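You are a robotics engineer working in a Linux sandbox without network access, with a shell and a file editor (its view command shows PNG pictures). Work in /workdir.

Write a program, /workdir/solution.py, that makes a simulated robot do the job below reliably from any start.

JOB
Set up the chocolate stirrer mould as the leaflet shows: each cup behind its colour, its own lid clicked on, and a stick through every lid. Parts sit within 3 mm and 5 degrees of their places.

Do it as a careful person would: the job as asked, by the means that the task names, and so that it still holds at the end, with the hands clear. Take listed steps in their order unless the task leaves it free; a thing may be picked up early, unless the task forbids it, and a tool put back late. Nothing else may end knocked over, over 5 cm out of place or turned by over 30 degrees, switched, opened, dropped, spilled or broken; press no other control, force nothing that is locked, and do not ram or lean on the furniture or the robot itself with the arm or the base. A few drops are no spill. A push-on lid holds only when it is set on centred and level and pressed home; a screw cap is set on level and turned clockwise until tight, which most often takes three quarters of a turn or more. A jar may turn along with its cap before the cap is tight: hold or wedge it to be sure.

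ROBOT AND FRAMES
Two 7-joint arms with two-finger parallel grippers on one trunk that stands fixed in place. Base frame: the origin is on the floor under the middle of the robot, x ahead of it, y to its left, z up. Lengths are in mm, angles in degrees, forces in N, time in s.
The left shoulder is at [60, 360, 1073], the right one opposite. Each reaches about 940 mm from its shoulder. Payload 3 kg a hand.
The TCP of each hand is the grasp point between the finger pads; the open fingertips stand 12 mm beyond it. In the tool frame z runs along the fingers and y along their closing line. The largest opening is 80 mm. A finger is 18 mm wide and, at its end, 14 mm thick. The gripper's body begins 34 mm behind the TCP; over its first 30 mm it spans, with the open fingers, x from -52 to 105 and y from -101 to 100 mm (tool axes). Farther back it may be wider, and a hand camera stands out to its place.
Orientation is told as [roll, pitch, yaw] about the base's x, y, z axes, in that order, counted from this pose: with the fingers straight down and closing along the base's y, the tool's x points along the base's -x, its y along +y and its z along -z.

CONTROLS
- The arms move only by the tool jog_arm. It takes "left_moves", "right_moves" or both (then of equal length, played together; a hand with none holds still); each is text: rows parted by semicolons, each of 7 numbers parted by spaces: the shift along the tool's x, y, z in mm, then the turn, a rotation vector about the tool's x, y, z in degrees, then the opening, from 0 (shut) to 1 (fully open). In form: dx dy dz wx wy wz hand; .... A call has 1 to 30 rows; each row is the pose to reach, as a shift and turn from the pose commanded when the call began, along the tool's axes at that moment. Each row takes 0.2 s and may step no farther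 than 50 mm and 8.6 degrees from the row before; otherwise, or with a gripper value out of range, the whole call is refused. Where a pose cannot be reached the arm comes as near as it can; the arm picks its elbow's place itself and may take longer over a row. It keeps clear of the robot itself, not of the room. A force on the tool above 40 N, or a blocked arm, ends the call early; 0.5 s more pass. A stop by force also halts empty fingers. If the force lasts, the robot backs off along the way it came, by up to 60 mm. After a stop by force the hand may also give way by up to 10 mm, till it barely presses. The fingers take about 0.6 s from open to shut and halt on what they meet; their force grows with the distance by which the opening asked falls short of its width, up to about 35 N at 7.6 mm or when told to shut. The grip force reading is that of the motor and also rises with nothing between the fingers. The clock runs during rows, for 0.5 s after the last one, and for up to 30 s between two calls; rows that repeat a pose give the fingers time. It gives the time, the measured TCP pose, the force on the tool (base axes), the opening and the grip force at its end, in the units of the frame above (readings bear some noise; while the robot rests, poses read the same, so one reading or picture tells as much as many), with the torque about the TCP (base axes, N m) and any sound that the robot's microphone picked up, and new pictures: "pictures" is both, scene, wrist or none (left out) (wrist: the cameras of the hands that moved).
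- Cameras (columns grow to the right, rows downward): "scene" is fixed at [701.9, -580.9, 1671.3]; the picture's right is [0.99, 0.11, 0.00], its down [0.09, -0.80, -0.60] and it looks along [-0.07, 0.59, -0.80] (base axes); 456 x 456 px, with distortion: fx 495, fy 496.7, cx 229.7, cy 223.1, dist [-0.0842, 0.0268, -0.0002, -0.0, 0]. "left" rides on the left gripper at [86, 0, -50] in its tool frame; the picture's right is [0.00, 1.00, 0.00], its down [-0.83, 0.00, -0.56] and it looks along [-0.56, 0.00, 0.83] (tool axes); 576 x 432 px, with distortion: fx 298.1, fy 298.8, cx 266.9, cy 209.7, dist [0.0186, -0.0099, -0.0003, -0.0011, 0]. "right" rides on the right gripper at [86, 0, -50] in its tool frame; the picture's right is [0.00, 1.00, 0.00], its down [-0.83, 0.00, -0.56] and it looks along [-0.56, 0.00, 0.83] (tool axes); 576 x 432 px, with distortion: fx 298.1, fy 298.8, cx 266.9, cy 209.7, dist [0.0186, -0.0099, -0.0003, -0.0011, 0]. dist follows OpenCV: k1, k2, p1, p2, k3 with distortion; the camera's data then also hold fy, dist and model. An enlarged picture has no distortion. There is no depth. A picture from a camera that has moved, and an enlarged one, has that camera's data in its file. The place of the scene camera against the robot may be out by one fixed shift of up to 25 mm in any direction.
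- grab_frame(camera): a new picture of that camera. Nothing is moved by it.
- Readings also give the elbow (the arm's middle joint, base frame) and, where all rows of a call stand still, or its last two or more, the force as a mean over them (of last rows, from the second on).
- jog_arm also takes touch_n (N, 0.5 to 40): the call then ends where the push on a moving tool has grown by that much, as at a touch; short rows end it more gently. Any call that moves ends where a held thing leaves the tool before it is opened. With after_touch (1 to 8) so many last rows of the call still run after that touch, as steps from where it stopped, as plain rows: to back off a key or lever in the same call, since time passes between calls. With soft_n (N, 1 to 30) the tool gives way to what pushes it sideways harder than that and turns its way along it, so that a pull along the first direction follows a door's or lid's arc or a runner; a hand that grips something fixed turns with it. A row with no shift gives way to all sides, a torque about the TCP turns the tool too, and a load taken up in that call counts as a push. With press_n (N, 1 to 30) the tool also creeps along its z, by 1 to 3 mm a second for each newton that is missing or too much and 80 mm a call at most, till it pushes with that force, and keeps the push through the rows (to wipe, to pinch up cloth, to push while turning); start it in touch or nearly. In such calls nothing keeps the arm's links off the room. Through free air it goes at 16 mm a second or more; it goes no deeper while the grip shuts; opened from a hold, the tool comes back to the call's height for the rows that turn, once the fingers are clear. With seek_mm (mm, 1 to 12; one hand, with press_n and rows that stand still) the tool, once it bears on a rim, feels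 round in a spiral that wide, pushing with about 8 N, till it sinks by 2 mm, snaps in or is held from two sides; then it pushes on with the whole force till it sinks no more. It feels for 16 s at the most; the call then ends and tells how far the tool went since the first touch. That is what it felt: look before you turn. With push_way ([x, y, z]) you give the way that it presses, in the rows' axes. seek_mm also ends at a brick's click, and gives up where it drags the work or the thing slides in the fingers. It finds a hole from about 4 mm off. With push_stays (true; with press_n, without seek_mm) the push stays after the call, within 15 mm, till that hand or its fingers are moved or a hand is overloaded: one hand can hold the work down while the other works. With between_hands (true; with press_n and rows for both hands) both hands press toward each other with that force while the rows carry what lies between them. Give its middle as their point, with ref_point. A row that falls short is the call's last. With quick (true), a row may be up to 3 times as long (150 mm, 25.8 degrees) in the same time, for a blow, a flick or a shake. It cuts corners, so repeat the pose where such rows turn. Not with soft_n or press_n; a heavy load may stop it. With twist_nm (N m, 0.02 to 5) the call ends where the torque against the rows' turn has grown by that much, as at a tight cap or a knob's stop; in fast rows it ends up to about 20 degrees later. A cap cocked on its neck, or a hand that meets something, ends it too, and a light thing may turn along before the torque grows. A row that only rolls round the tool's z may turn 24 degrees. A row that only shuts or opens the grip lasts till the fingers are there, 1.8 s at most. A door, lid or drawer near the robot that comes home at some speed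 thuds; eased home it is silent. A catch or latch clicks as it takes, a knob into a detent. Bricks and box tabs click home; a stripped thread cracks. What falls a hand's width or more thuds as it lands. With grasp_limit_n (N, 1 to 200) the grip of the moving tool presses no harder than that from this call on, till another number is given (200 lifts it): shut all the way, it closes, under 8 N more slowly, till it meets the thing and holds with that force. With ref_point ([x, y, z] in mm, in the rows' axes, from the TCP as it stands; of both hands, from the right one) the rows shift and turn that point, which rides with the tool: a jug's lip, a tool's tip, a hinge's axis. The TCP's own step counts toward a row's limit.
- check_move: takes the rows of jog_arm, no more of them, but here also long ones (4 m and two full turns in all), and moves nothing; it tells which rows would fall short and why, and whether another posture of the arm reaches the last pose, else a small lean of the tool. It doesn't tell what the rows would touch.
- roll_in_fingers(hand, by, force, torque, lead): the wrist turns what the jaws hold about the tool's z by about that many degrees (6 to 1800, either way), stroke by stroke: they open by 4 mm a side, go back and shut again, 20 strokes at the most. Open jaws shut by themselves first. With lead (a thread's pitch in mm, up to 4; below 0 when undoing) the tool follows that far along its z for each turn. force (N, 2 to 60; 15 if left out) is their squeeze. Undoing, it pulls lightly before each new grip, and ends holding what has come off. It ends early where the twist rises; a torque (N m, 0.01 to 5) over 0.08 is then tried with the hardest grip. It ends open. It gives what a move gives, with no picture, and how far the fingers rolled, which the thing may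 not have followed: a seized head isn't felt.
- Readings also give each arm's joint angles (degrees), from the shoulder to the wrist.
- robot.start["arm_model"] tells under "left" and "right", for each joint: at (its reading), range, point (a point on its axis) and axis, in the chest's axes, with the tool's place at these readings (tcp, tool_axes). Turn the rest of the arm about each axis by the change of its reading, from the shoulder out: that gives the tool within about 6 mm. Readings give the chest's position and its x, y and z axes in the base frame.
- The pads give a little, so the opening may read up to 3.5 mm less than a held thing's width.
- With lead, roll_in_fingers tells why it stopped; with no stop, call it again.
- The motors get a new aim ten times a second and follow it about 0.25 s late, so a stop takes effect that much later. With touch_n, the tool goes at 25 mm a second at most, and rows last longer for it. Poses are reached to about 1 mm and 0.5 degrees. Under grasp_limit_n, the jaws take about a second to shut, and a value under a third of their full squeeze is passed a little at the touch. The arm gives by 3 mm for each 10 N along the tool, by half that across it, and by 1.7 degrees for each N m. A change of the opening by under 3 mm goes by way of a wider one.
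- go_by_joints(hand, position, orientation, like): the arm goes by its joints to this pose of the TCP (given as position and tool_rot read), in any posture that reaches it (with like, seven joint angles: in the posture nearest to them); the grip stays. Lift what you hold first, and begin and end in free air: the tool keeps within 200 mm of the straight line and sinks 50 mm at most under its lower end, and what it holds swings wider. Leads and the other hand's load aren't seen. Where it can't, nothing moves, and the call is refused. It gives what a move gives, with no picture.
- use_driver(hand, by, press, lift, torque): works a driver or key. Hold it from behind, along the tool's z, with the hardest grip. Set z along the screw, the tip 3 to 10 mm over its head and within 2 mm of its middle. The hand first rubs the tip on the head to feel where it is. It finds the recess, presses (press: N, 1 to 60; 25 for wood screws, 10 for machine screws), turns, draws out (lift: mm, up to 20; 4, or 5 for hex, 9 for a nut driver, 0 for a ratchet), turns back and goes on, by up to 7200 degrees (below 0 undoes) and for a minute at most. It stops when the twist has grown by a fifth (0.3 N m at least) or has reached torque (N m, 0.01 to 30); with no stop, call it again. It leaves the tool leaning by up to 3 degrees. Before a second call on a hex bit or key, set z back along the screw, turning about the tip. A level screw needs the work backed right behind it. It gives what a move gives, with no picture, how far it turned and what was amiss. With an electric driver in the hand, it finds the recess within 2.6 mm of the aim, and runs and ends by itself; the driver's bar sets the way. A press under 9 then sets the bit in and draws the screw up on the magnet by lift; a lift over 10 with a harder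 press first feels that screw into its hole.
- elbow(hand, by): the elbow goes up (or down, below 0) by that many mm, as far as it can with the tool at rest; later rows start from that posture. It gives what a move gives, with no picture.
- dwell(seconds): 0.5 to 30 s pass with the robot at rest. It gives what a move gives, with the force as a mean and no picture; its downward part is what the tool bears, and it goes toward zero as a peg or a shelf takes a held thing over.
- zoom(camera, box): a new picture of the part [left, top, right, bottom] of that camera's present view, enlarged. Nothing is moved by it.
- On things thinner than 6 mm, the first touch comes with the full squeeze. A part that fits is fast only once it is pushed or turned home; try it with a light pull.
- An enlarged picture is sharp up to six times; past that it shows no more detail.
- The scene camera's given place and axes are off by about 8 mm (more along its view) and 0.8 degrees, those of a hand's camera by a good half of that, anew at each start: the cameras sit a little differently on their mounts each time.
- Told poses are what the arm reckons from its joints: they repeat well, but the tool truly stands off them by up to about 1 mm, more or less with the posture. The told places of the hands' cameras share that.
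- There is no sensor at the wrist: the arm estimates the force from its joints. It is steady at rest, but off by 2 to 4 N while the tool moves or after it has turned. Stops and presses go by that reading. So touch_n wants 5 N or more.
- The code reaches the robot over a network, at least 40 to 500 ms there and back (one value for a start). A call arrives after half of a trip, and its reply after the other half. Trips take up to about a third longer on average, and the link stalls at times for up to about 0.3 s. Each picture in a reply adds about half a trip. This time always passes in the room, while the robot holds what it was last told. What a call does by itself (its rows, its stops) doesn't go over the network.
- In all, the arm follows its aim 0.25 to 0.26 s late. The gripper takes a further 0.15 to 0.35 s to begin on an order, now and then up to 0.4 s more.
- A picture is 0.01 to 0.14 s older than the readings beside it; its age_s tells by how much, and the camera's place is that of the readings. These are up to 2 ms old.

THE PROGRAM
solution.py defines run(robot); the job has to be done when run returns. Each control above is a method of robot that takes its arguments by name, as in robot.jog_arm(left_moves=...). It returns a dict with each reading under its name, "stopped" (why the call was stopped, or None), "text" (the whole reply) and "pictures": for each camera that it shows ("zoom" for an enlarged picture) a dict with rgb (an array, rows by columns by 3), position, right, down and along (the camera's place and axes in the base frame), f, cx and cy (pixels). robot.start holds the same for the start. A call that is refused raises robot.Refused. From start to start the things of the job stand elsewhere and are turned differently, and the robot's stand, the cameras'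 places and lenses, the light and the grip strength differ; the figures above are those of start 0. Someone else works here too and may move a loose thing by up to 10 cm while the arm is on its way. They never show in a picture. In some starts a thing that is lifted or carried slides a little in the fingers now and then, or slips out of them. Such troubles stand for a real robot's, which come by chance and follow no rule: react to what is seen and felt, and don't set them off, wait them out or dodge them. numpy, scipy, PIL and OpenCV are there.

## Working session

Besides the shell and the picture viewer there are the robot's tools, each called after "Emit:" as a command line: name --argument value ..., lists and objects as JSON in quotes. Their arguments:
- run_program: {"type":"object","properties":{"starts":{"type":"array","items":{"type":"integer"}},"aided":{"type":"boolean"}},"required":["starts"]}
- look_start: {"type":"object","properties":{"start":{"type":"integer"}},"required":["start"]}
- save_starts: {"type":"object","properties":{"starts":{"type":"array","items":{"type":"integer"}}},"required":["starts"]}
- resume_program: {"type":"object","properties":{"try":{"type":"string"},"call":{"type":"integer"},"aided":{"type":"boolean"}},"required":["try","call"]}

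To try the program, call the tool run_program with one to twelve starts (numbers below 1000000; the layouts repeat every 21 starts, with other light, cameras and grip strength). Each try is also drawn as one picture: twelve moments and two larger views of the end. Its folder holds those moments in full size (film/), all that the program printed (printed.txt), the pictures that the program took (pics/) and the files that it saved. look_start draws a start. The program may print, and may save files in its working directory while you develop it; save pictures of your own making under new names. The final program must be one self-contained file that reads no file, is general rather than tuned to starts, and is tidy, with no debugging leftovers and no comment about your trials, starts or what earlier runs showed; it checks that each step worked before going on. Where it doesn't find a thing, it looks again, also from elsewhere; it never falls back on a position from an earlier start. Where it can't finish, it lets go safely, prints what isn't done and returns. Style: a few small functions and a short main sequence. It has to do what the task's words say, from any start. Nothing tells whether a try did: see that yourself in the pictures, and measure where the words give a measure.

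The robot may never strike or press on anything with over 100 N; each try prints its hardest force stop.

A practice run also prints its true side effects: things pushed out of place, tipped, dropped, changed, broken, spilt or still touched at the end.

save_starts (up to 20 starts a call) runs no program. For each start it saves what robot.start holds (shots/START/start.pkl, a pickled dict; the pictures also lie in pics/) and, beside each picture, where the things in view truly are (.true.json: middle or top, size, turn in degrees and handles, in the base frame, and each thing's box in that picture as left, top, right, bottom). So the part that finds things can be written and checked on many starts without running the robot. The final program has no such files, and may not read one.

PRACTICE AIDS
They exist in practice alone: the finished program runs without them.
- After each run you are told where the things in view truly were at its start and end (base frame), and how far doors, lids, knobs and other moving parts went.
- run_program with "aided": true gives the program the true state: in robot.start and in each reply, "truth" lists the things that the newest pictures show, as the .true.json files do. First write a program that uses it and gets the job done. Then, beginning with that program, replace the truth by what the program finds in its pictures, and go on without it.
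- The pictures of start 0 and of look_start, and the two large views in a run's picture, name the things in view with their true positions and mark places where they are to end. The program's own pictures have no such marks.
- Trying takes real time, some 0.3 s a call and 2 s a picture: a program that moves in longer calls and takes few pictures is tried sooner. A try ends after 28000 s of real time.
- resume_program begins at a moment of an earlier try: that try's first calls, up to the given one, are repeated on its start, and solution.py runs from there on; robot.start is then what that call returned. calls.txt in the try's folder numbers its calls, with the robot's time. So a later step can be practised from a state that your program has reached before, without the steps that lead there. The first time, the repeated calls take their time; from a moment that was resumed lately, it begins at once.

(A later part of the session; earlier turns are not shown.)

View /workdir/pics/m1.png

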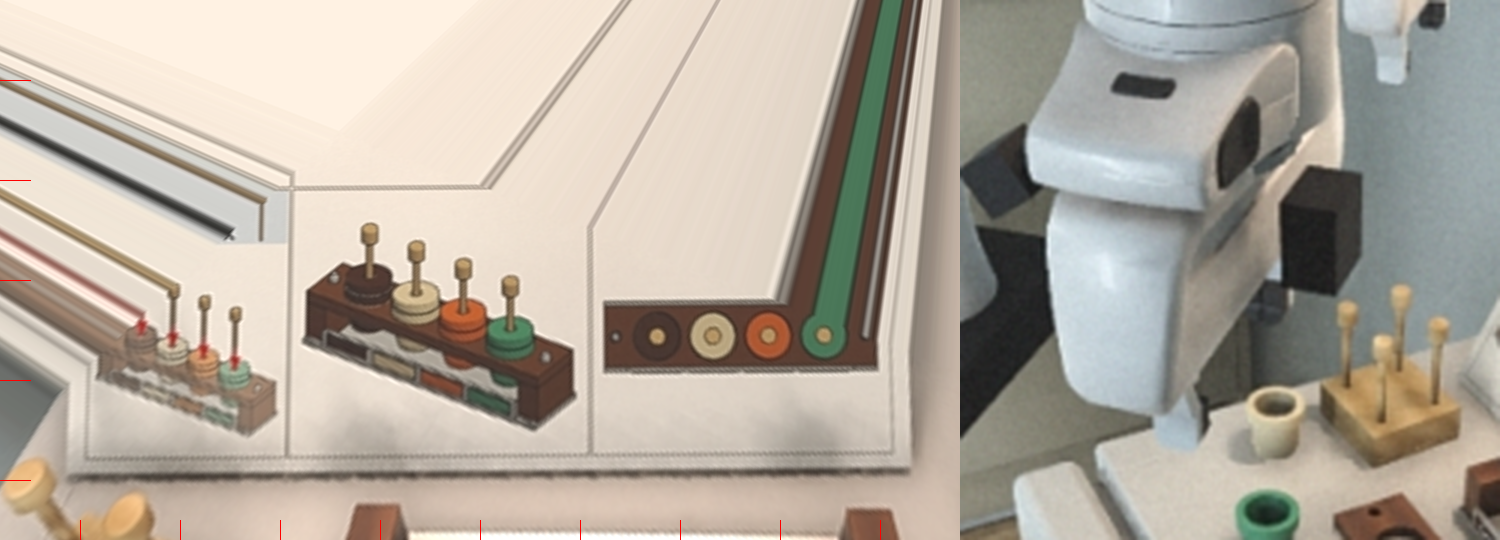

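```bash
cd /workdir && ls && cat src/a_geom.py
```

```text
ba0.pkl
ba0.py
ba1.py
cams.py
col0.py
fing0.py
ik0.py
lf0.py
lib0.py
mont.py
ov0.py
pics
runs
shots
show.py
solution.py
src
start0
sv.py
t1.py
tab.py
"""Set up the chocolate stirrer mould: plate, cups, lids, then sticks.

The right hand does all of it, leaning forward with its camera on the far side, so that
the camera looks down on both the part in the fingers and the place where it goes.
Lengths are in mm, angles in degrees; a pose is a 4x4 matrix in the base frame.
"""
import itertools
from typing import NamedTuple

import cv2
import numpy as np
from scipy.optimize import least_squares
from scipy.spatial.transform import Rotation


class Trouble(Exception):
    """A step did not work out."""


# ---------------------------------------------------------------- poses

UP = np.array([0.0, 0.0, 1.0])


def shift(x=0.0, y=0.0, z=0.0):
    pose = np.eye(4)
    pose[:3, 3] = x, y, z
    return pose


def turn(x=0.0, y=0.0, z=0.0):
    """The turn by this rotation vector."""
    pose = np.eye(4)
    pose[:3, :3] = cv2.Rodrigues(np.radians([x, y, z]))[0]
    return pose


def rotvec(pose):
    return Rotation.from_matrix(pose[:3, :3]).as_rotvec(degrees=True)


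def inv(pose):
    return np.linalg.inv(pose)


def apply(pose, points):
    return np.asarray(points, float) @ pose[:3, :3].T + pose[:3, 3]


def spot(pose):
    return pose[:3, 3].copy()


def moved_to(pose, point):
    return shift(*(point - spot(pose))) @ pose


def bearing(vector):
    return np.degrees(np.arctan2(vector[1], vector[0]))


def length(vectors):
    return np.linalg.norm(vectors, axis=-1)


def unit(vectors):
    return vectors / np.maximum(length(vectors), 1e-9)[..., None]


def lean(pose):
    """How far the pose's z axis is from upright."""
    return np.degrees(np.arccos(np.clip(pose[2, 2], -1, 1)))


# ---------------------------------------------------------------- shapes

class Prism(NamedTuple):
    """An upright cylinder (radius r) or box (half sides a, b)."""
    z0: float
    z1: float
    r: float = 0.0
    a: float = 0.0
    b: float = 0.0
    x: float = 0.0
    y: float = 0.0

    def distance(self, points):
        dx, dy = abs(points[..., 0] - self.x) - self.a, abs(points[..., 1] - self.y) - self.b
        dz = np.maximum(self.z0 - points[..., 2], points[..., 2] - self.z1)
        return corner_distance(corner_distance(dx, dy) - self.r, dz)

    def perimeter(self):
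        """Points round the footprint and their outward normals."""
        if self.r:
            angles = np.linspace(0, 2 * np.pi, int(24 + 2.4 * self.r), endpoint=False)
            normals = np.c_[np.cos(angles), np.sin(angles), 0 * angles]
            return normals * self.r + (self.x, self.y, 0), normals
        rows = [(s * self.a, t, 0, s, 0, 0) for s in (-1, 1)
                for t in np.linspace(2 - self.b, self.b - 2, int(8 + self.b / 2))]
        rows += [(t, s * self.b, 0, 0, s, 0) for s in (-1, 1)
                 for t in np.linspace(2 - self.a, self.a - 2, int(8 + self.a / 2))]
        return np.array(rows)[:, :3] + (self.x, self.y, 0), np.array(rows)[:, 3:]


def corner_distance(u, v):
    return np.hypot(np.maximum(u, 0), np.maximum(v, 0)) + np.minimum(np.maximum(u, v), 0)


class Shape(NamedTuple):
    """Solids less bores. Plain solids take up room, but their edges are not looked for."""
    solids: tuple
    bores: tuple = ()
    plain: tuple = ()

    def distance(self, points):
        solid = np.min([p.distance(points) for p in self.solids + self.plain], axis=0)
        hollow = [-p._replace(z0=p.z0 - 99 * (p.z0 <= 0), z1=p.z1 + 99).distance(points) for p in self.bores]
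        return np.max([solid] + hollow, axis=0)

    def hides(self, points, eye, margin=-0.05):
        """Which points the shape covers as seen from the eye."""
        steps = np.r_[np.geomspace(0.003, 0.1, 14), np.linspace(0.12, 0.9, 45)]
        rays = points[:, None] + (eye - points)[:, None] * steps[:, None]
        return self.distance(rays).min(axis=1) < margin

    def edges(self, eye):
        """Points and tangents of the outline and of the bores' mouths as seen from the eye."""
        points, tangents = [], []
        for prism in self.solids + self.bores:
            bore = prism in self.bores
            foot, normals = prism.perimeter()
            facing = ((eye - foot) * normals).sum(axis=1) * (-1 if bore else 1)
            for z, cap in ((prism.z0, eye[2] < prism.z0), (prism.z1, eye[2] > prism.z1)):
                keep = (((facing > 0) != cap) | (bore and cap)) & (not (bore and 0 < z < prism.z1))
                points.append(foot[keep] + z * UP)
                tangents.append(np.cross(UP, normals[keep]))
            if prism.r and not bore:
                heights = np.arange(prism.z0 + 1, prism.z1, 1.5 / max(length(unit(eye)[:2]), 0.1))
                for i in np.flatnonzero(facing * np.roll(facing, 1) < 0):
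                    points.append(foot[i if abs(facing[i]) < abs(facing[i - 1]) else i - 1] + np.outer(heights, UP))
                    tangents.append(np.tile(UP, (len(heights), 1)))
        points, tangents = np.vstack(points), np.vstack(tangents)
        shown = ~self.hides(points, eye)
        return points[shown], tangents[shown]


SEATS = (-72.0, -24.0, 24.0, 72.0)
PINS = (-108.0, 108.0)
PLATE = Shape((Prism(0, 10, a=117.9, b=25.9),),
              tuple(Prism(0, 10, 17.7, x=x) for x in SEATS) + tuple(Prism(0, 10, 4.5, x=x) for x in PINS))
STAND = Shape(tuple(Prism(3, 39, a=9.85, b=25.85, x=x) for x in PINS), (),
              tuple(Prism(39, 57, 4, x=x) for x in PINS)
              + (Prism(0, 2.9, a=118, b=30), Prism(0, 19, a=97, b=1.5, y=-27)))
CUP = Shape((Prism(30, 39, 20.2),), (Prism(4, 39, 14.55),), (Prism(0, 30, 16.5),))
LID = Shape((Prism(6, 14, 19.35),), (Prism(0, 14, 4.55),), (Prism(0, 6, 14),))
STICK = Shape((Prism(76, 88.8, 6.9), Prism(0, 76, 3.2)), (), (Prism(88, 90, 5.5),))
BLOCK = Shape((Prism(0, 28, a=38, b=36),))


def fingers(opening):
    """The two fingers in the tool's frame."""
    steps = ((-5.5, 12, 8.8, 0, 14), (-14, -5.5, 9.5, 8, 19), (-24, -14, 10, 11, 23), (-36, -24, 10.5, 12, 27))
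    return Shape(tuple(Prism(z0, z1, a=a, b=(y1 - y0) / 2, y=side * (opening + y0 + y1) / 2)
                       for z0, z1, a, y0, y1 in steps for side in (-1, 1)))


class Pads(NamedTuple):
    """The outlines of the black finger pads as the hand's camera sees them, in the tool's frame."""
    opening: float
    LINES = {-1: (((8.35, -9.49, 10.19), (8.35, -9.43, -4.66)), ((8.45, -8.05, -5.21), (-8.5, -8.06, -5.19)),
                  ((-8.5, -7.85, -5.27), (-9.07, 0.17, -4.75)), ((4.96, 0.02, 12.91), (7.41, -9.52, 11.28))),
             1: (((8.75, 9.46, 9.09), (8.94, 9.4, -5.22)), ((8.91, 7.98, -5.41), (-8.03, 8.1, -5.35)),
                 ((-8.11, 8.11, -5.47), (-9.13, 0.22, -4.73)), ((6.6, 0.09, 11.87), (6.37, 8.99, 12.24)))}

    def edges(self, _eye):
        ends = np.vstack([np.array(lines) + (0, side * self.opening / 2, 0) for side, lines in self.LINES.items()])
        spans = ends[:, 1:] - ends[:, :1]
        points = ends[:, :1] + spans * np.linspace(0.12, 0.85, 20)[:, None]
        return points.reshape(-1, 3), np.repeat(unit(spans[:, 0]), 20, axis=0)
```

```bash
cd /workdir && cat src/b_vis.py
```

```text
# ---------------------------------------------------------------- seeing

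class View:
    """An undistorted picture, the pose of its camera and the (shape, pose) pairs that stand in its way."""

    def __init__(self, picture, correction, covers=()):
        told = shift(*picture["position"])
        told[:3, :3] = np.c_[picture["right"], picture["down"], picture["along"]]
        self.camera = told @ correction
        self.eye = spot(self.camera)
        self.f, self.centre = picture["f"], np.array([picture["cx"], picture["cy"]])
        self.rgb = cv2.GaussianBlur(np.float32(picture["rgb"]), (0, 0), 0.8)
        self.lab = cv2.cvtColor(self.rgb / 255, cv2.COLOR_RGB2Lab) * np.float32([1, 2, 2])
        self.size = np.array(self.rgb.shape[1::-1])
        self.covers = list(covers)

    def project(self, points):
        local = apply(inv(self.camera), points)
        return local[..., :2] / np.maximum(local[..., 2:], 1) * self.f + self.centre

    def scale(self, point):
        """Pixels per mm at this point."""
        return self.f / max(apply(inv(self.camera), point)[2], 1)

    def frames(self, pixels):
        return ((pixels > 4) & (pixels < self.size - 5)).all(axis=-1)

    def shows(self, points):
        shown = self.frames(self.project(points))
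        for shape, pose in self.covers:
            shown &= ~shape.hides(apply(inv(pose), points), apply(inv(pose), self.eye), margin=0.7)
        return shown

    def colours(self, points):
        """The colours at those of the points that are in sight."""
        return sample(self.rgb, self.project(points)[None])[0][self.shows(points)]


def sample(image, pixels):
    return cv2.remap(image, np.float32(pixels), None, cv2.INTER_CUBIC, borderMode=cv2.BORDER_REPLICATE)


def edge_map(view, middle, half, cell):
    """Edge directions, as doubled angles, on a level grid round the middle."""
    ticks = np.arange(-half, half + 1) * cell
    pixels = view.project(middle + np.stack(np.broadcast_arrays(ticks[None], ticks[:, None], 0.0), axis=-1))
    flat = sample(cv2.GaussianBlur(view.lab, (0, 0), max(0.4 * cell * view.scale(middle), 0.1)), pixels)
    gx, gy = cv2.Sobel(flat, -1, 1, 0) / 8, cv2.Sobel(flat, -1, 0, 1) / 8
    xx, yy, xy = (gx * gx).sum(axis=2), (gy * gy).sum(axis=2), (gx * gy).sum(axis=2)
    field = np.dstack([xx - yy, 2 * xy]) * (view.frames(pixels) / (xx + yy + 4))[..., None]
    return cv2.GaussianBlur(np.float32(field), (0, 0), 0.7)


def search(view, shape, pose, reach, turns=(0,), count=1):
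    """The best (score, pose) matches of the shape's edges, level with the pose and within reach of it."""
    eye = view.eye if reach <= 40 else spot(pose) + (0.1, 0.2, 5000)
    points = apply(pose, shape.edges(apply(inv(pose), eye))[0])
    middle = np.r_[pose[:2, 3], np.median(points[:, 2])]
    cell = np.clip(reach / 40, max(0.25, 0.7 / view.scale(middle)), 1.2)
    span, size = int(reach / cell), int((1.3 * length(points - middle).max() + 3) / cell)
    field = edge_map(view, middle, span + size, cell)
    scores = []
    for angle in turns:
        turned = moved_to(turn(z=angle) @ pose, spot(pose))
        points, tangents = shape.edges(apply(inv(turned), eye))
        rays = apply(turned, [points, points + 0.1 * tangents]) - eye
        first, second = (eye + rays * (middle[2] - eye[2]) / rays[..., 2:] - middle)[..., :2] / cell
        normal = 2 * np.arctan2(*(second - first).T)
        template = np.zeros((2 * size + 1, 2 * size + 1, 2), np.float32)
        columns, rows = np.clip(np.round(first).astype(int) + size, 0, 2 * size).T
        np.add.at(template, (rows, columns), np.c_[np.cos(normal), -np.sin(normal)] / len(points))
        scores.append(cv2.matchTemplate(field, template, cv2.TM_CCORR))
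    best, which, matches = np.max(scores, axis=0), np.argmax(scores, axis=0), []
    for _ in range(count):
        row, column = np.unravel_index(best.argmax(), best.shape)
        place = spot(pose) + np.array([column - span, row - span, 0]) * cell
        matches.append((best[row, column], moved_to(turn(z=turns[which[row, column]]) @ pose, place)))
        cv2.circle(best, (int(column), int(row)), int(12 / cell), -1, -1)
    return matches


def nearest_edges(view, shape, pose, window):
    """Model points in sight, the picture's edges within the window of them, and scaled edge normals."""
    points, tangents = shape.edges(apply(inv(pose), view.eye))
    shown = view.shows(apply(pose, points))
    points, tangents = points[shown], tangents[shown]
    if len(points) == 0:
        return points, np.zeros((0, 2)), np.zeros((0, 2))
    pixels = view.project(apply(pose, points))
    normals = unit(view.project(apply(pose, points + 0.1 * tangents)) - pixels)[:, ::-1] * (1, -1)
    scale = view.scale(apply(pose, points).mean(axis=0))
    width = max(2.0, np.ceil(window * scale))
    steps = np.arange(-width - 1, width + 1.1, 0.5)
    profiles = sum(sample(view.lab, (pixels + aside * normals[:, ::-1] * (1, -1))[:, None]
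                          + normals[:, None] * steps[:, None]) for aside in (-1.2, 0, 1.2)) / 3
    slopes = length(profiles[:, 2:] - profiles[:, :-2])
    before, here, after = slopes[:, :-2], slopes[:, 1:-1], slopes[:, 2:]
    merit = ((here >= before) & (here > after) & (here > 1)) * np.sqrt(here) * np.exp(-(steps[2:-2] / width) ** 2)
    pick = np.arange(len(points)), merit.argmax(axis=1)
    offsets = steps[2:-2] + 0.25 * (after - before) / np.maximum(2 * here - before - after, 1e-6)
    found = (merit[pick] > 0)[:, None]
    return points, pixels + normals * offsets[pick][:, None] * found, normals * found / scale


def fit(views, shape, pose, freedom, frame=None, windows=(1.6, 1.0, 0.6, 0.4)):
    """Move the pose until the shape's edges lie on those in the views.

    Freedom is how far it may plausibly shift along and turn about the frame's axes.
    Gives the pose and the share of its edges that the views bear out.
    """
    frame = shift(*spot(pose)) if frame is None else frame
    within = inv(frame) @ pose

    def posed(change):
        return frame @ shift(*(change * freedom)[:3]) @ turn(*(change * freedom)[3:]) @ within

    def misses(change):
        return np.concatenate([((view.project(apply(posed(change), points)) - pixels) * normals).sum(axis=1)
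                               for view, (points, pixels, normals) in zip(views, pairs)])

    change = np.zeros(6)
    for window in windows:
        pairs = [nearest_edges(view, shape, posed(change), window) for view in views]
        miss, step = misses(change), np.zeros(6)
        if len(miss) < 15:
            return pose, 0.0
        slopes = np.array([misses(change + 0.001 * axis) - miss for axis in np.eye(6)]).T / 0.001
        for _ in range(6):
            weighted = slopes.T / (0.3 ** 2 * (1 + (4 * (miss + slopes @ step) / window) ** 2))
            step = -np.linalg.solve(weighted @ slopes + np.eye(6), weighted @ miss + change)
        change += step
    found = np.concatenate([length(normals) for _, _, normals in pairs])
    return posed(change), np.mean((found > 0) & (abs(misses(change)) < 0.25 + 0.5 * found))


def camera_error(views, tool, opening, rough=False):
    """The change to the camera's pose that puts the finger pads where the tool is, and how well they match."""
    pads, seen = Pads(opening), tool
    for view in views:
        view.covers.clear()
    if rough:
        _, seen = max((search(views[0], pads, shift(z=z) @ tool, 18)[0] for z in range(-16, 17, 2)),
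                      key=lambda match: match[0])
    seen, support = fit(views, pads, seen, (3, 3, 3, 0.1, 0.1, 0.5) if rough else (20, 20, 20, 8, 8, 8))
    return inv(views[0].camera) @ tool @ inv(seen) @ views[0].camera, support
```

```bash
cd /workdir && cat src/c_arm.py; cat src/z_dev.py; cat src/x_exp.py
```

```text
# ---------------------------------------------------------------- the arm

POINTING_DOWN = np.diag([-1.0, 1.0, -1.0, 1.0])
ELBOW_OUT = -35
FULL_OPENING = 80.0


def hand_pose(point, heading, tilt, roll=0.0):
    """The tool with its camera toward the heading and its fingers leaning that way by tilt."""
    return shift(*point) @ turn(z=heading) @ turn(x=roll) @ turn(z=180) @ turn(y=tilt) @ POINTING_DOWN


def between(start, end, share):
    return moved_to(start @ turn(*rotvec(inv(start) @ end) * share), spot(start) + share * (spot(end) - spot(start)))


class Arm:
    def __init__(self, robot, side):
        self.robot, self.side = robot, side
        self.model = {key: np.array(value) for key, value in robot.start["arm_model"][side].items()}
        self.chest = shift(*robot.start["chest position"])
        self.chest[:3, :3] = np.transpose(robot.start["chest axes"])
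        self.shoulder = apply(self.chest, self.model["point"][0])
        self.note(robot.start)
        self.asked_opening = FULL_OPENING
        self.correction = np.eye(4)
        self.lens = View(robot.start["pictures"][side], self.correction)
        self.mount = inv(self.pose) @ self.lens.camera

    def note(self, reply):
        self.pose = shift(*reply[self.side + "_position"])
        self.pose[:3, :3] = Rotation.from_euler("xyz", reply[self.side + "_tool_rot"], degrees=True).as_matrix()
        self.pose = self.pose @ POINTING_DOWN
        self.opening = reply[self.side + "_opening"]
        self.force = np.array(reply[self.side + "_ft_force"])
        self.joints = np.array(reply[self.side + "_joint angles"])
        return reply

    def jog(self, changes, **options):
        rows = [np.r_[spot(change), rotvec(change), self.asked_opening / FULL_OPENING] for change in changes]
        text = "; ".join(" ".join(f"{value:.3f}" for value in row) for row in rows)
        return self.note(self.robot.jog_arm(**{self.side + "_moves": text}, **options))

    def move(self, *poses, pace=30, **options):
        """Go through the poses in straight lines. Gives the last reply; a stop ends the move."""
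        path = []
        for start, end in zip((self.pose,) + poses, poses):
            rows = int(max(length(spot(end) - spot(start)) / pace, length(rotvec(inv(start) @ end)) / 6)) + 1
            path += [between(start, end, (row + 1) / rows) for row in range(rows)]
        for first in range(0, len(path), 30):
            reply = self.jog([inv(self.pose) @ pose for pose in path[first:first + 30]], **options)
            if reply["stopped"]:
                break
        return reply

    def grip(self, opening, **options):
        self.asked_opening = min(opening, FULL_OPENING)
        return self.jog([np.eye(4)] * 3, **options)

    def rest(self):
        self.note(self.robot.dwell(seconds=0.5))

    def links(self, joints):
        """The tool's pose at these joint angles, and how far the elbow leans to the left."""
        chain, points = self.chest, []
        for point, axis, angle in zip(self.model["point"], self.model["axis"], joints - self.model["at"]):
            points.append(apply(chain, point))
            chain = chain @ shift(*point) @ turn(*axis * angle) @ shift(*-point)
        tool = shift(*self.model["tcp"])
        tool[:3, :3] = self.model["tool_axes"].T
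        outward, elbow = unit(points[4] - points[0]), points[3] - points[0]
        left = unit(np.cross(UP, outward))
        return chain @ tool, np.degrees(np.arctan2(elbow @ left, elbow @ np.cross(outward, left)))

    def posture(self, pose):
        """Joint angles for the pose with the elbow leaning out, which keeps the wrist off its stops."""
        def misses(joints):
            tool, elbow = self.links(joints)
            return np.r_[spot(tool) - spot(pose), 5 * rotvec(inv(tool) @ pose), 0.1 * (elbow - ELBOW_OUT)]

        guess = (bearing(spot(pose) - self.shoulder) - 55, 40, 55, 110, -45, 35, -170)
        solution = least_squares(misses, guess, bounds=(self.model["range"] + (5, -5)).T, max_nfev=40)
        return solution.x if length(solution.fun[:6]) < 2 else None

    def swing_to(self, pose):
        """Go to the pose by the joints, ending with the elbow out."""
        joints = self.posture(pose)
        if joints is None:
            raise Trouble("a pose is out of the arm's reach")
        angles = Rotation.from_matrix((pose @ POINTING_DOWN)[:3, :3]).as_euler("xyz", degrees=True)
        return self.note(self.robot.go_by_joints(hand=self.side, position=spot(pose).tolist(),
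                                                 orientation=angles.tolist(), like=joints.tolist()))

    def picture(self, points=None):
        """A view of all that the camera sees, or enlarged on these points."""
        low, high = np.zeros(2), self.lens.size
        if points is not None:
            self.lens.camera = self.pose @ self.mount @ self.correction
            pixels = np.clip(self.lens.project(np.array(points)), 0, self.lens.size)
            size = self.lens.size * np.clip((np.ptp(pixels, axis=0) / self.lens.size).max(), 1 / 6, 1)
            low = np.clip((pixels.min(axis=0) + pixels.max(axis=0) - size) / 2, 0, self.lens.size - size)
            high = low + size
        reply = self.robot.zoom(camera=self.side, box=[int(round(edge)) for edge in (*low, *high)])
        return View(reply["pictures"]["zoom"], self.correction, [(fingers(self.opening), self.pose)])

    def look(self, points=None):
        self.rest()
        return self.picture(points)

    def calibrate(self):
        """Find how the camera truly sits on the hand from where it sees the finger pads."""
        self.correction = np.eye(4)
        self.correction, _ = camera_error([self.look()], self.pose, self.opening, rough=True)
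        views = [self.picture(around(apply(self.pose, (0, side * (self.opening / 2 + 5), 2)), 11)) for side in (-1, 1)]
        change, support = camera_error(views, self.pose, self.opening)
        self.correction = self.correction @ change
        return support > 0.8


def around(points, margin):
    """The corners of a cube round each point."""
    corners = np.array(list(itertools.product((-margin, margin), repeat=3)))
    return (np.reshape(points, (-1, 1, 3)) + corners).reshape(-1, 3)


# ================= development wrapper (not in the final file)
import pickle, builtins, time, traceback
np.set_printoptions(precision=1, suppress=True, linewidth=250)
_log = open('log.txt', 'w'); _views = []; _truth = {}
def log(*a): builtins.print(*a, file=_log, flush=True)
class Spy:
    def __init__(s, robot): s.r = robot; s.start = robot.start; s.Refused = robot.Refused; s.n = 0; s.see(robot.start, False)
    def see(s, o, say=True):
        seen = {}
        for t in o.get('truth', []):
            n = t['name'].replace(' mould', '').replace('wooden stirrer ', '')
            seen.setdefault(n, []).append((*t['centre'], t['yaw'] if ('plate' in n or 'stand' in n or 'block' in n or 'leaf' in n) else 0, t['tilt']))
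        for n, v in seen.items():
            new = [x for x in v if x not in _truth.get(n, [])]
            if new and say: log('      TRUTH', n, new)
            _truth[n] = (_truth.get(n, []) + new) if n == 'stick' else v
    def __getattr__(s, name):
        def call(**kw):
            s.n += 1
            o = getattr(s.r, name)(**kw)
            if name not in ('zoom', 'dwell', 'check_move') and 'right_position' in o:
                extra = {k: v for k, v in o.items() if not k.startswith(('left', 'right', 'chest')) and k not in ('text', 'pictures', 'truth', 'time_s') and v is not None}
                log('   #%d' % s.n, name[:3], 't', o['time_s'], o['right_position'], o['right_tool_rot'], 'F', o['right_ft_force'], 'op', o['right_opening'], 'q', np.round(o['right_joint angles']).astype(int).tolist(), {k: v for k, v in kw.items() if k.endswith(('_n', '_mm'))} or '', extra or '')
            s.see(o)
            return o
        return call
_init = View.__init__
def _spy_init(self, picture, correction, covers=()):
    _init(self, picture, correction, covers)
    self.id = len(_views)
    _views.append(dict(pic={**picture, 'rgb': cv2.imencode('.png', picture['rgb'])[1]}, correction=correction, tool=covers[0][1] if covers else None, opening=2 * covers[0][0].solids[1].y - 14 if covers else None, fits=[]))
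View.__init__ = _spy_init
_fit = fit
def _name(shape):
    return next((k for k, v in globals().items() if v is shape), 'PADS')
def fit(views, shape, pose, freedom, *a, **k):
    p, su = _fit(views, shape, pose, freedom, *a, **k)
    for v in views: _views[v.id]['fits'].append((_name(shape), pose, p, su))
    return p, su
_run = run
def run(robot):
    try: _run(Spy(robot))
    except Exception: log(traceback.format_exc()); builtins.print(traceback.format_exc()[-600:])
    finally: pickle.dump(_views, open('views.pkl', 'wb')); log('cpu', time.process_time())
def run(robot):
    a=Arm(robot,'right'); l=Arm(robot,'left')
    l.move(moved_to(l.pose,spot(l.pose)*(1,1,0)+(-40,20,1230)),moved_to(l.pose,(400,450,1230)))
    a.move(hand_pose((540,-280,1200),-120,0))
    a.swing_to(hand_pose((620,-120,1190),20,34))
    log(a.calibrate(),spot(a.correction),rotvec(a.correction)*10)
    def tp(n,k=0,z=850): t=_truth[n][k]; return shift(t[0],t[1],z)@turn(z=t[3])
    def see(shape,pose,r,pts=None,fr=(3,3,0,0,0,2)):
        v=a.look(around(apply(pose,pts if pts is not None else (0,0,15)),r)); p=search(v,shape,pose,5)[0][1]; p,s=fit([v],shape,p,fr); log('see',v.id,_name(shape),spot(p),round(bearing(p[:,0]),2),round(s,2)); return p
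    def held(shape,rel,r,pts):
        v=a.look(around(apply(a.pose@rel,pts),r)); p,s=fit([v],shape,a.pose@rel,(3,1,3,3,5,3),a.pose,(3,2,1,.6,.4)); log('held',v.id,spot(p)-spot(a.pose@rel),rotvec(p@inv(a.pose@rel)),round(s,2)); return inv(a.pose)@p
    def go(goal,rel,hs):
        for h in hs:
            a.move(shift(z=h)@goal@inv(rel),pace=15); a.rest(); log('  off',spot(a.pose@rel)-spot(goal))
    ends=[(-110,0,20),(110,0,20)]
    st=tp('mould stand'); pl=tp('four-hole plate')
    a.move(hand_pose(spot(st)+(-30,-30,130),bearing(st[:,1]),20)); st=see(STAND,st,30,ends)
    a.move(hand_pose(spot(pl)+(-30,-30,120),bearing(pl[:,1]),20)); pl=see(PLATE,pl,30,ends,(3,3,3,0,0,2))
    a.grip(22)
    g=hand_pose(apply(pl,(0,-2,16)),bearing(pl[:,1]),20)
    a.move(shift(z=60)@g,shift(z=25)@g); a.look()
    pl=tp('four-hole plate'); g=hand_pose(apply(pl,(0,-2,16)),bearing(pl[:,1]),20); a.move(shift(z=60)@a.pose,shift(z=70)@g); pl=see(PLATE,pl,30,ends,(3,3,3,0,0,2))
    g=hand_pose(apply(pl,(0,-2,16)),bearing(pl[:,1]),20); a.move(shift(z=15)@g); a.move(g,touch_n=8); a.grip(0); rel=inv(a.pose)@pl
    a.move(shift(z=75)@g); rel=held(PLATE,rel,30,ends)
    goal=st@shift(z=39)
    go(goal,rel,(35,22)); rel=held(PLATE,rel,30,ends); go(goal,rel,(19,))
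    a.move(shift(z=-3)@goal@inv(rel),touch_n=10); held(PLATE,rel,30,ends); a.grip(20); a.move(shift(z=90)@a.pose)
    pl=see(PLATE,goal,30,ends,(3,3,3,1,1,2))
    def xfer(shape,p,gz,op,goal,hs,ptz,press=0):
        h=bearing(spot(p)-a.shoulder)+8; g=hand_pose(spot(p)+(0,0,gz),h,20)
        a.move(moved_to(a.pose,spot(a.pose)*(1,1,0)+(0,0,1000)),shift(z=70)@g); a.grip(op)
        p=see(shape,p,25,[(0,0,ptz[-1])]); g=hand_pose(spot(p)+(0,0,gz),h,20)
        a.move(shift(z=15)@g);a.move(g,touch_n=8); a.grip(0); rel=inv(a.pose)@p
        h2=bearing(spot(goal)-a.shoulder)+8; goal=moved_to(turn(z=h2-h)@p,spot(goal))
        up=spot(goal)[2]-spot(p)[2]+hs[0]+15
        a.move(shift(z=up+20)@g,shift(z=hs[0]+35)@goal@inv(rel)); pts=[(0,0,z) for z in ptz]
        go(goal,rel,hs[:1]); rel=held(shape,rel,22,pts); go(goal,rel,hs[1:])
        a.move(shift(z=-4)@goal@inv(rel),touch_n=6); log('  off',spot(a.pose@rel)-spot(goal)); held(shape,rel,22,pts)
        if press:
            a.move(shift(z=-15)@a.pose,touch_n=press,pace=2); log('  off',spot(a.pose@rel)-spot(goal)); held(shape,rel,22,pts)
        a.grip(a.opening+8); a.move(shift(z=50)@a.pose)
        return see(shape,goal,25,pts,(3,3,3,3,3,0))
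    c=xfer(CUP,tp('orange cup'),46,56,pl@shift(24,0,-20),(38,33),(39,))
    c2=xfer(CUP,tp('green cup'),46,56,pl@shift(72,0,-20),(38,33),(39,))
    c3=xfer(CUP,tp('cream cup'),46,56,pl@shift(-24,0,-20),(38,33),(39,))
    xfer(LID,tp('green lid'),20,56,shift(*spot(c2)[:2],spot(pl)[2]-20+33),(14,9),(14,),35)
    d=xfer(LID,tp('orange lid'),20,56,shift(*spot(c)[:2],spot(pl)[2]-20+33),(14,9),(14,),25)
    xfer(STICK,tp('stick',2,856),90,34,shift(*spot(d)[:2],spot(pl)[2]-20+4),(52,46),(0,85))
```

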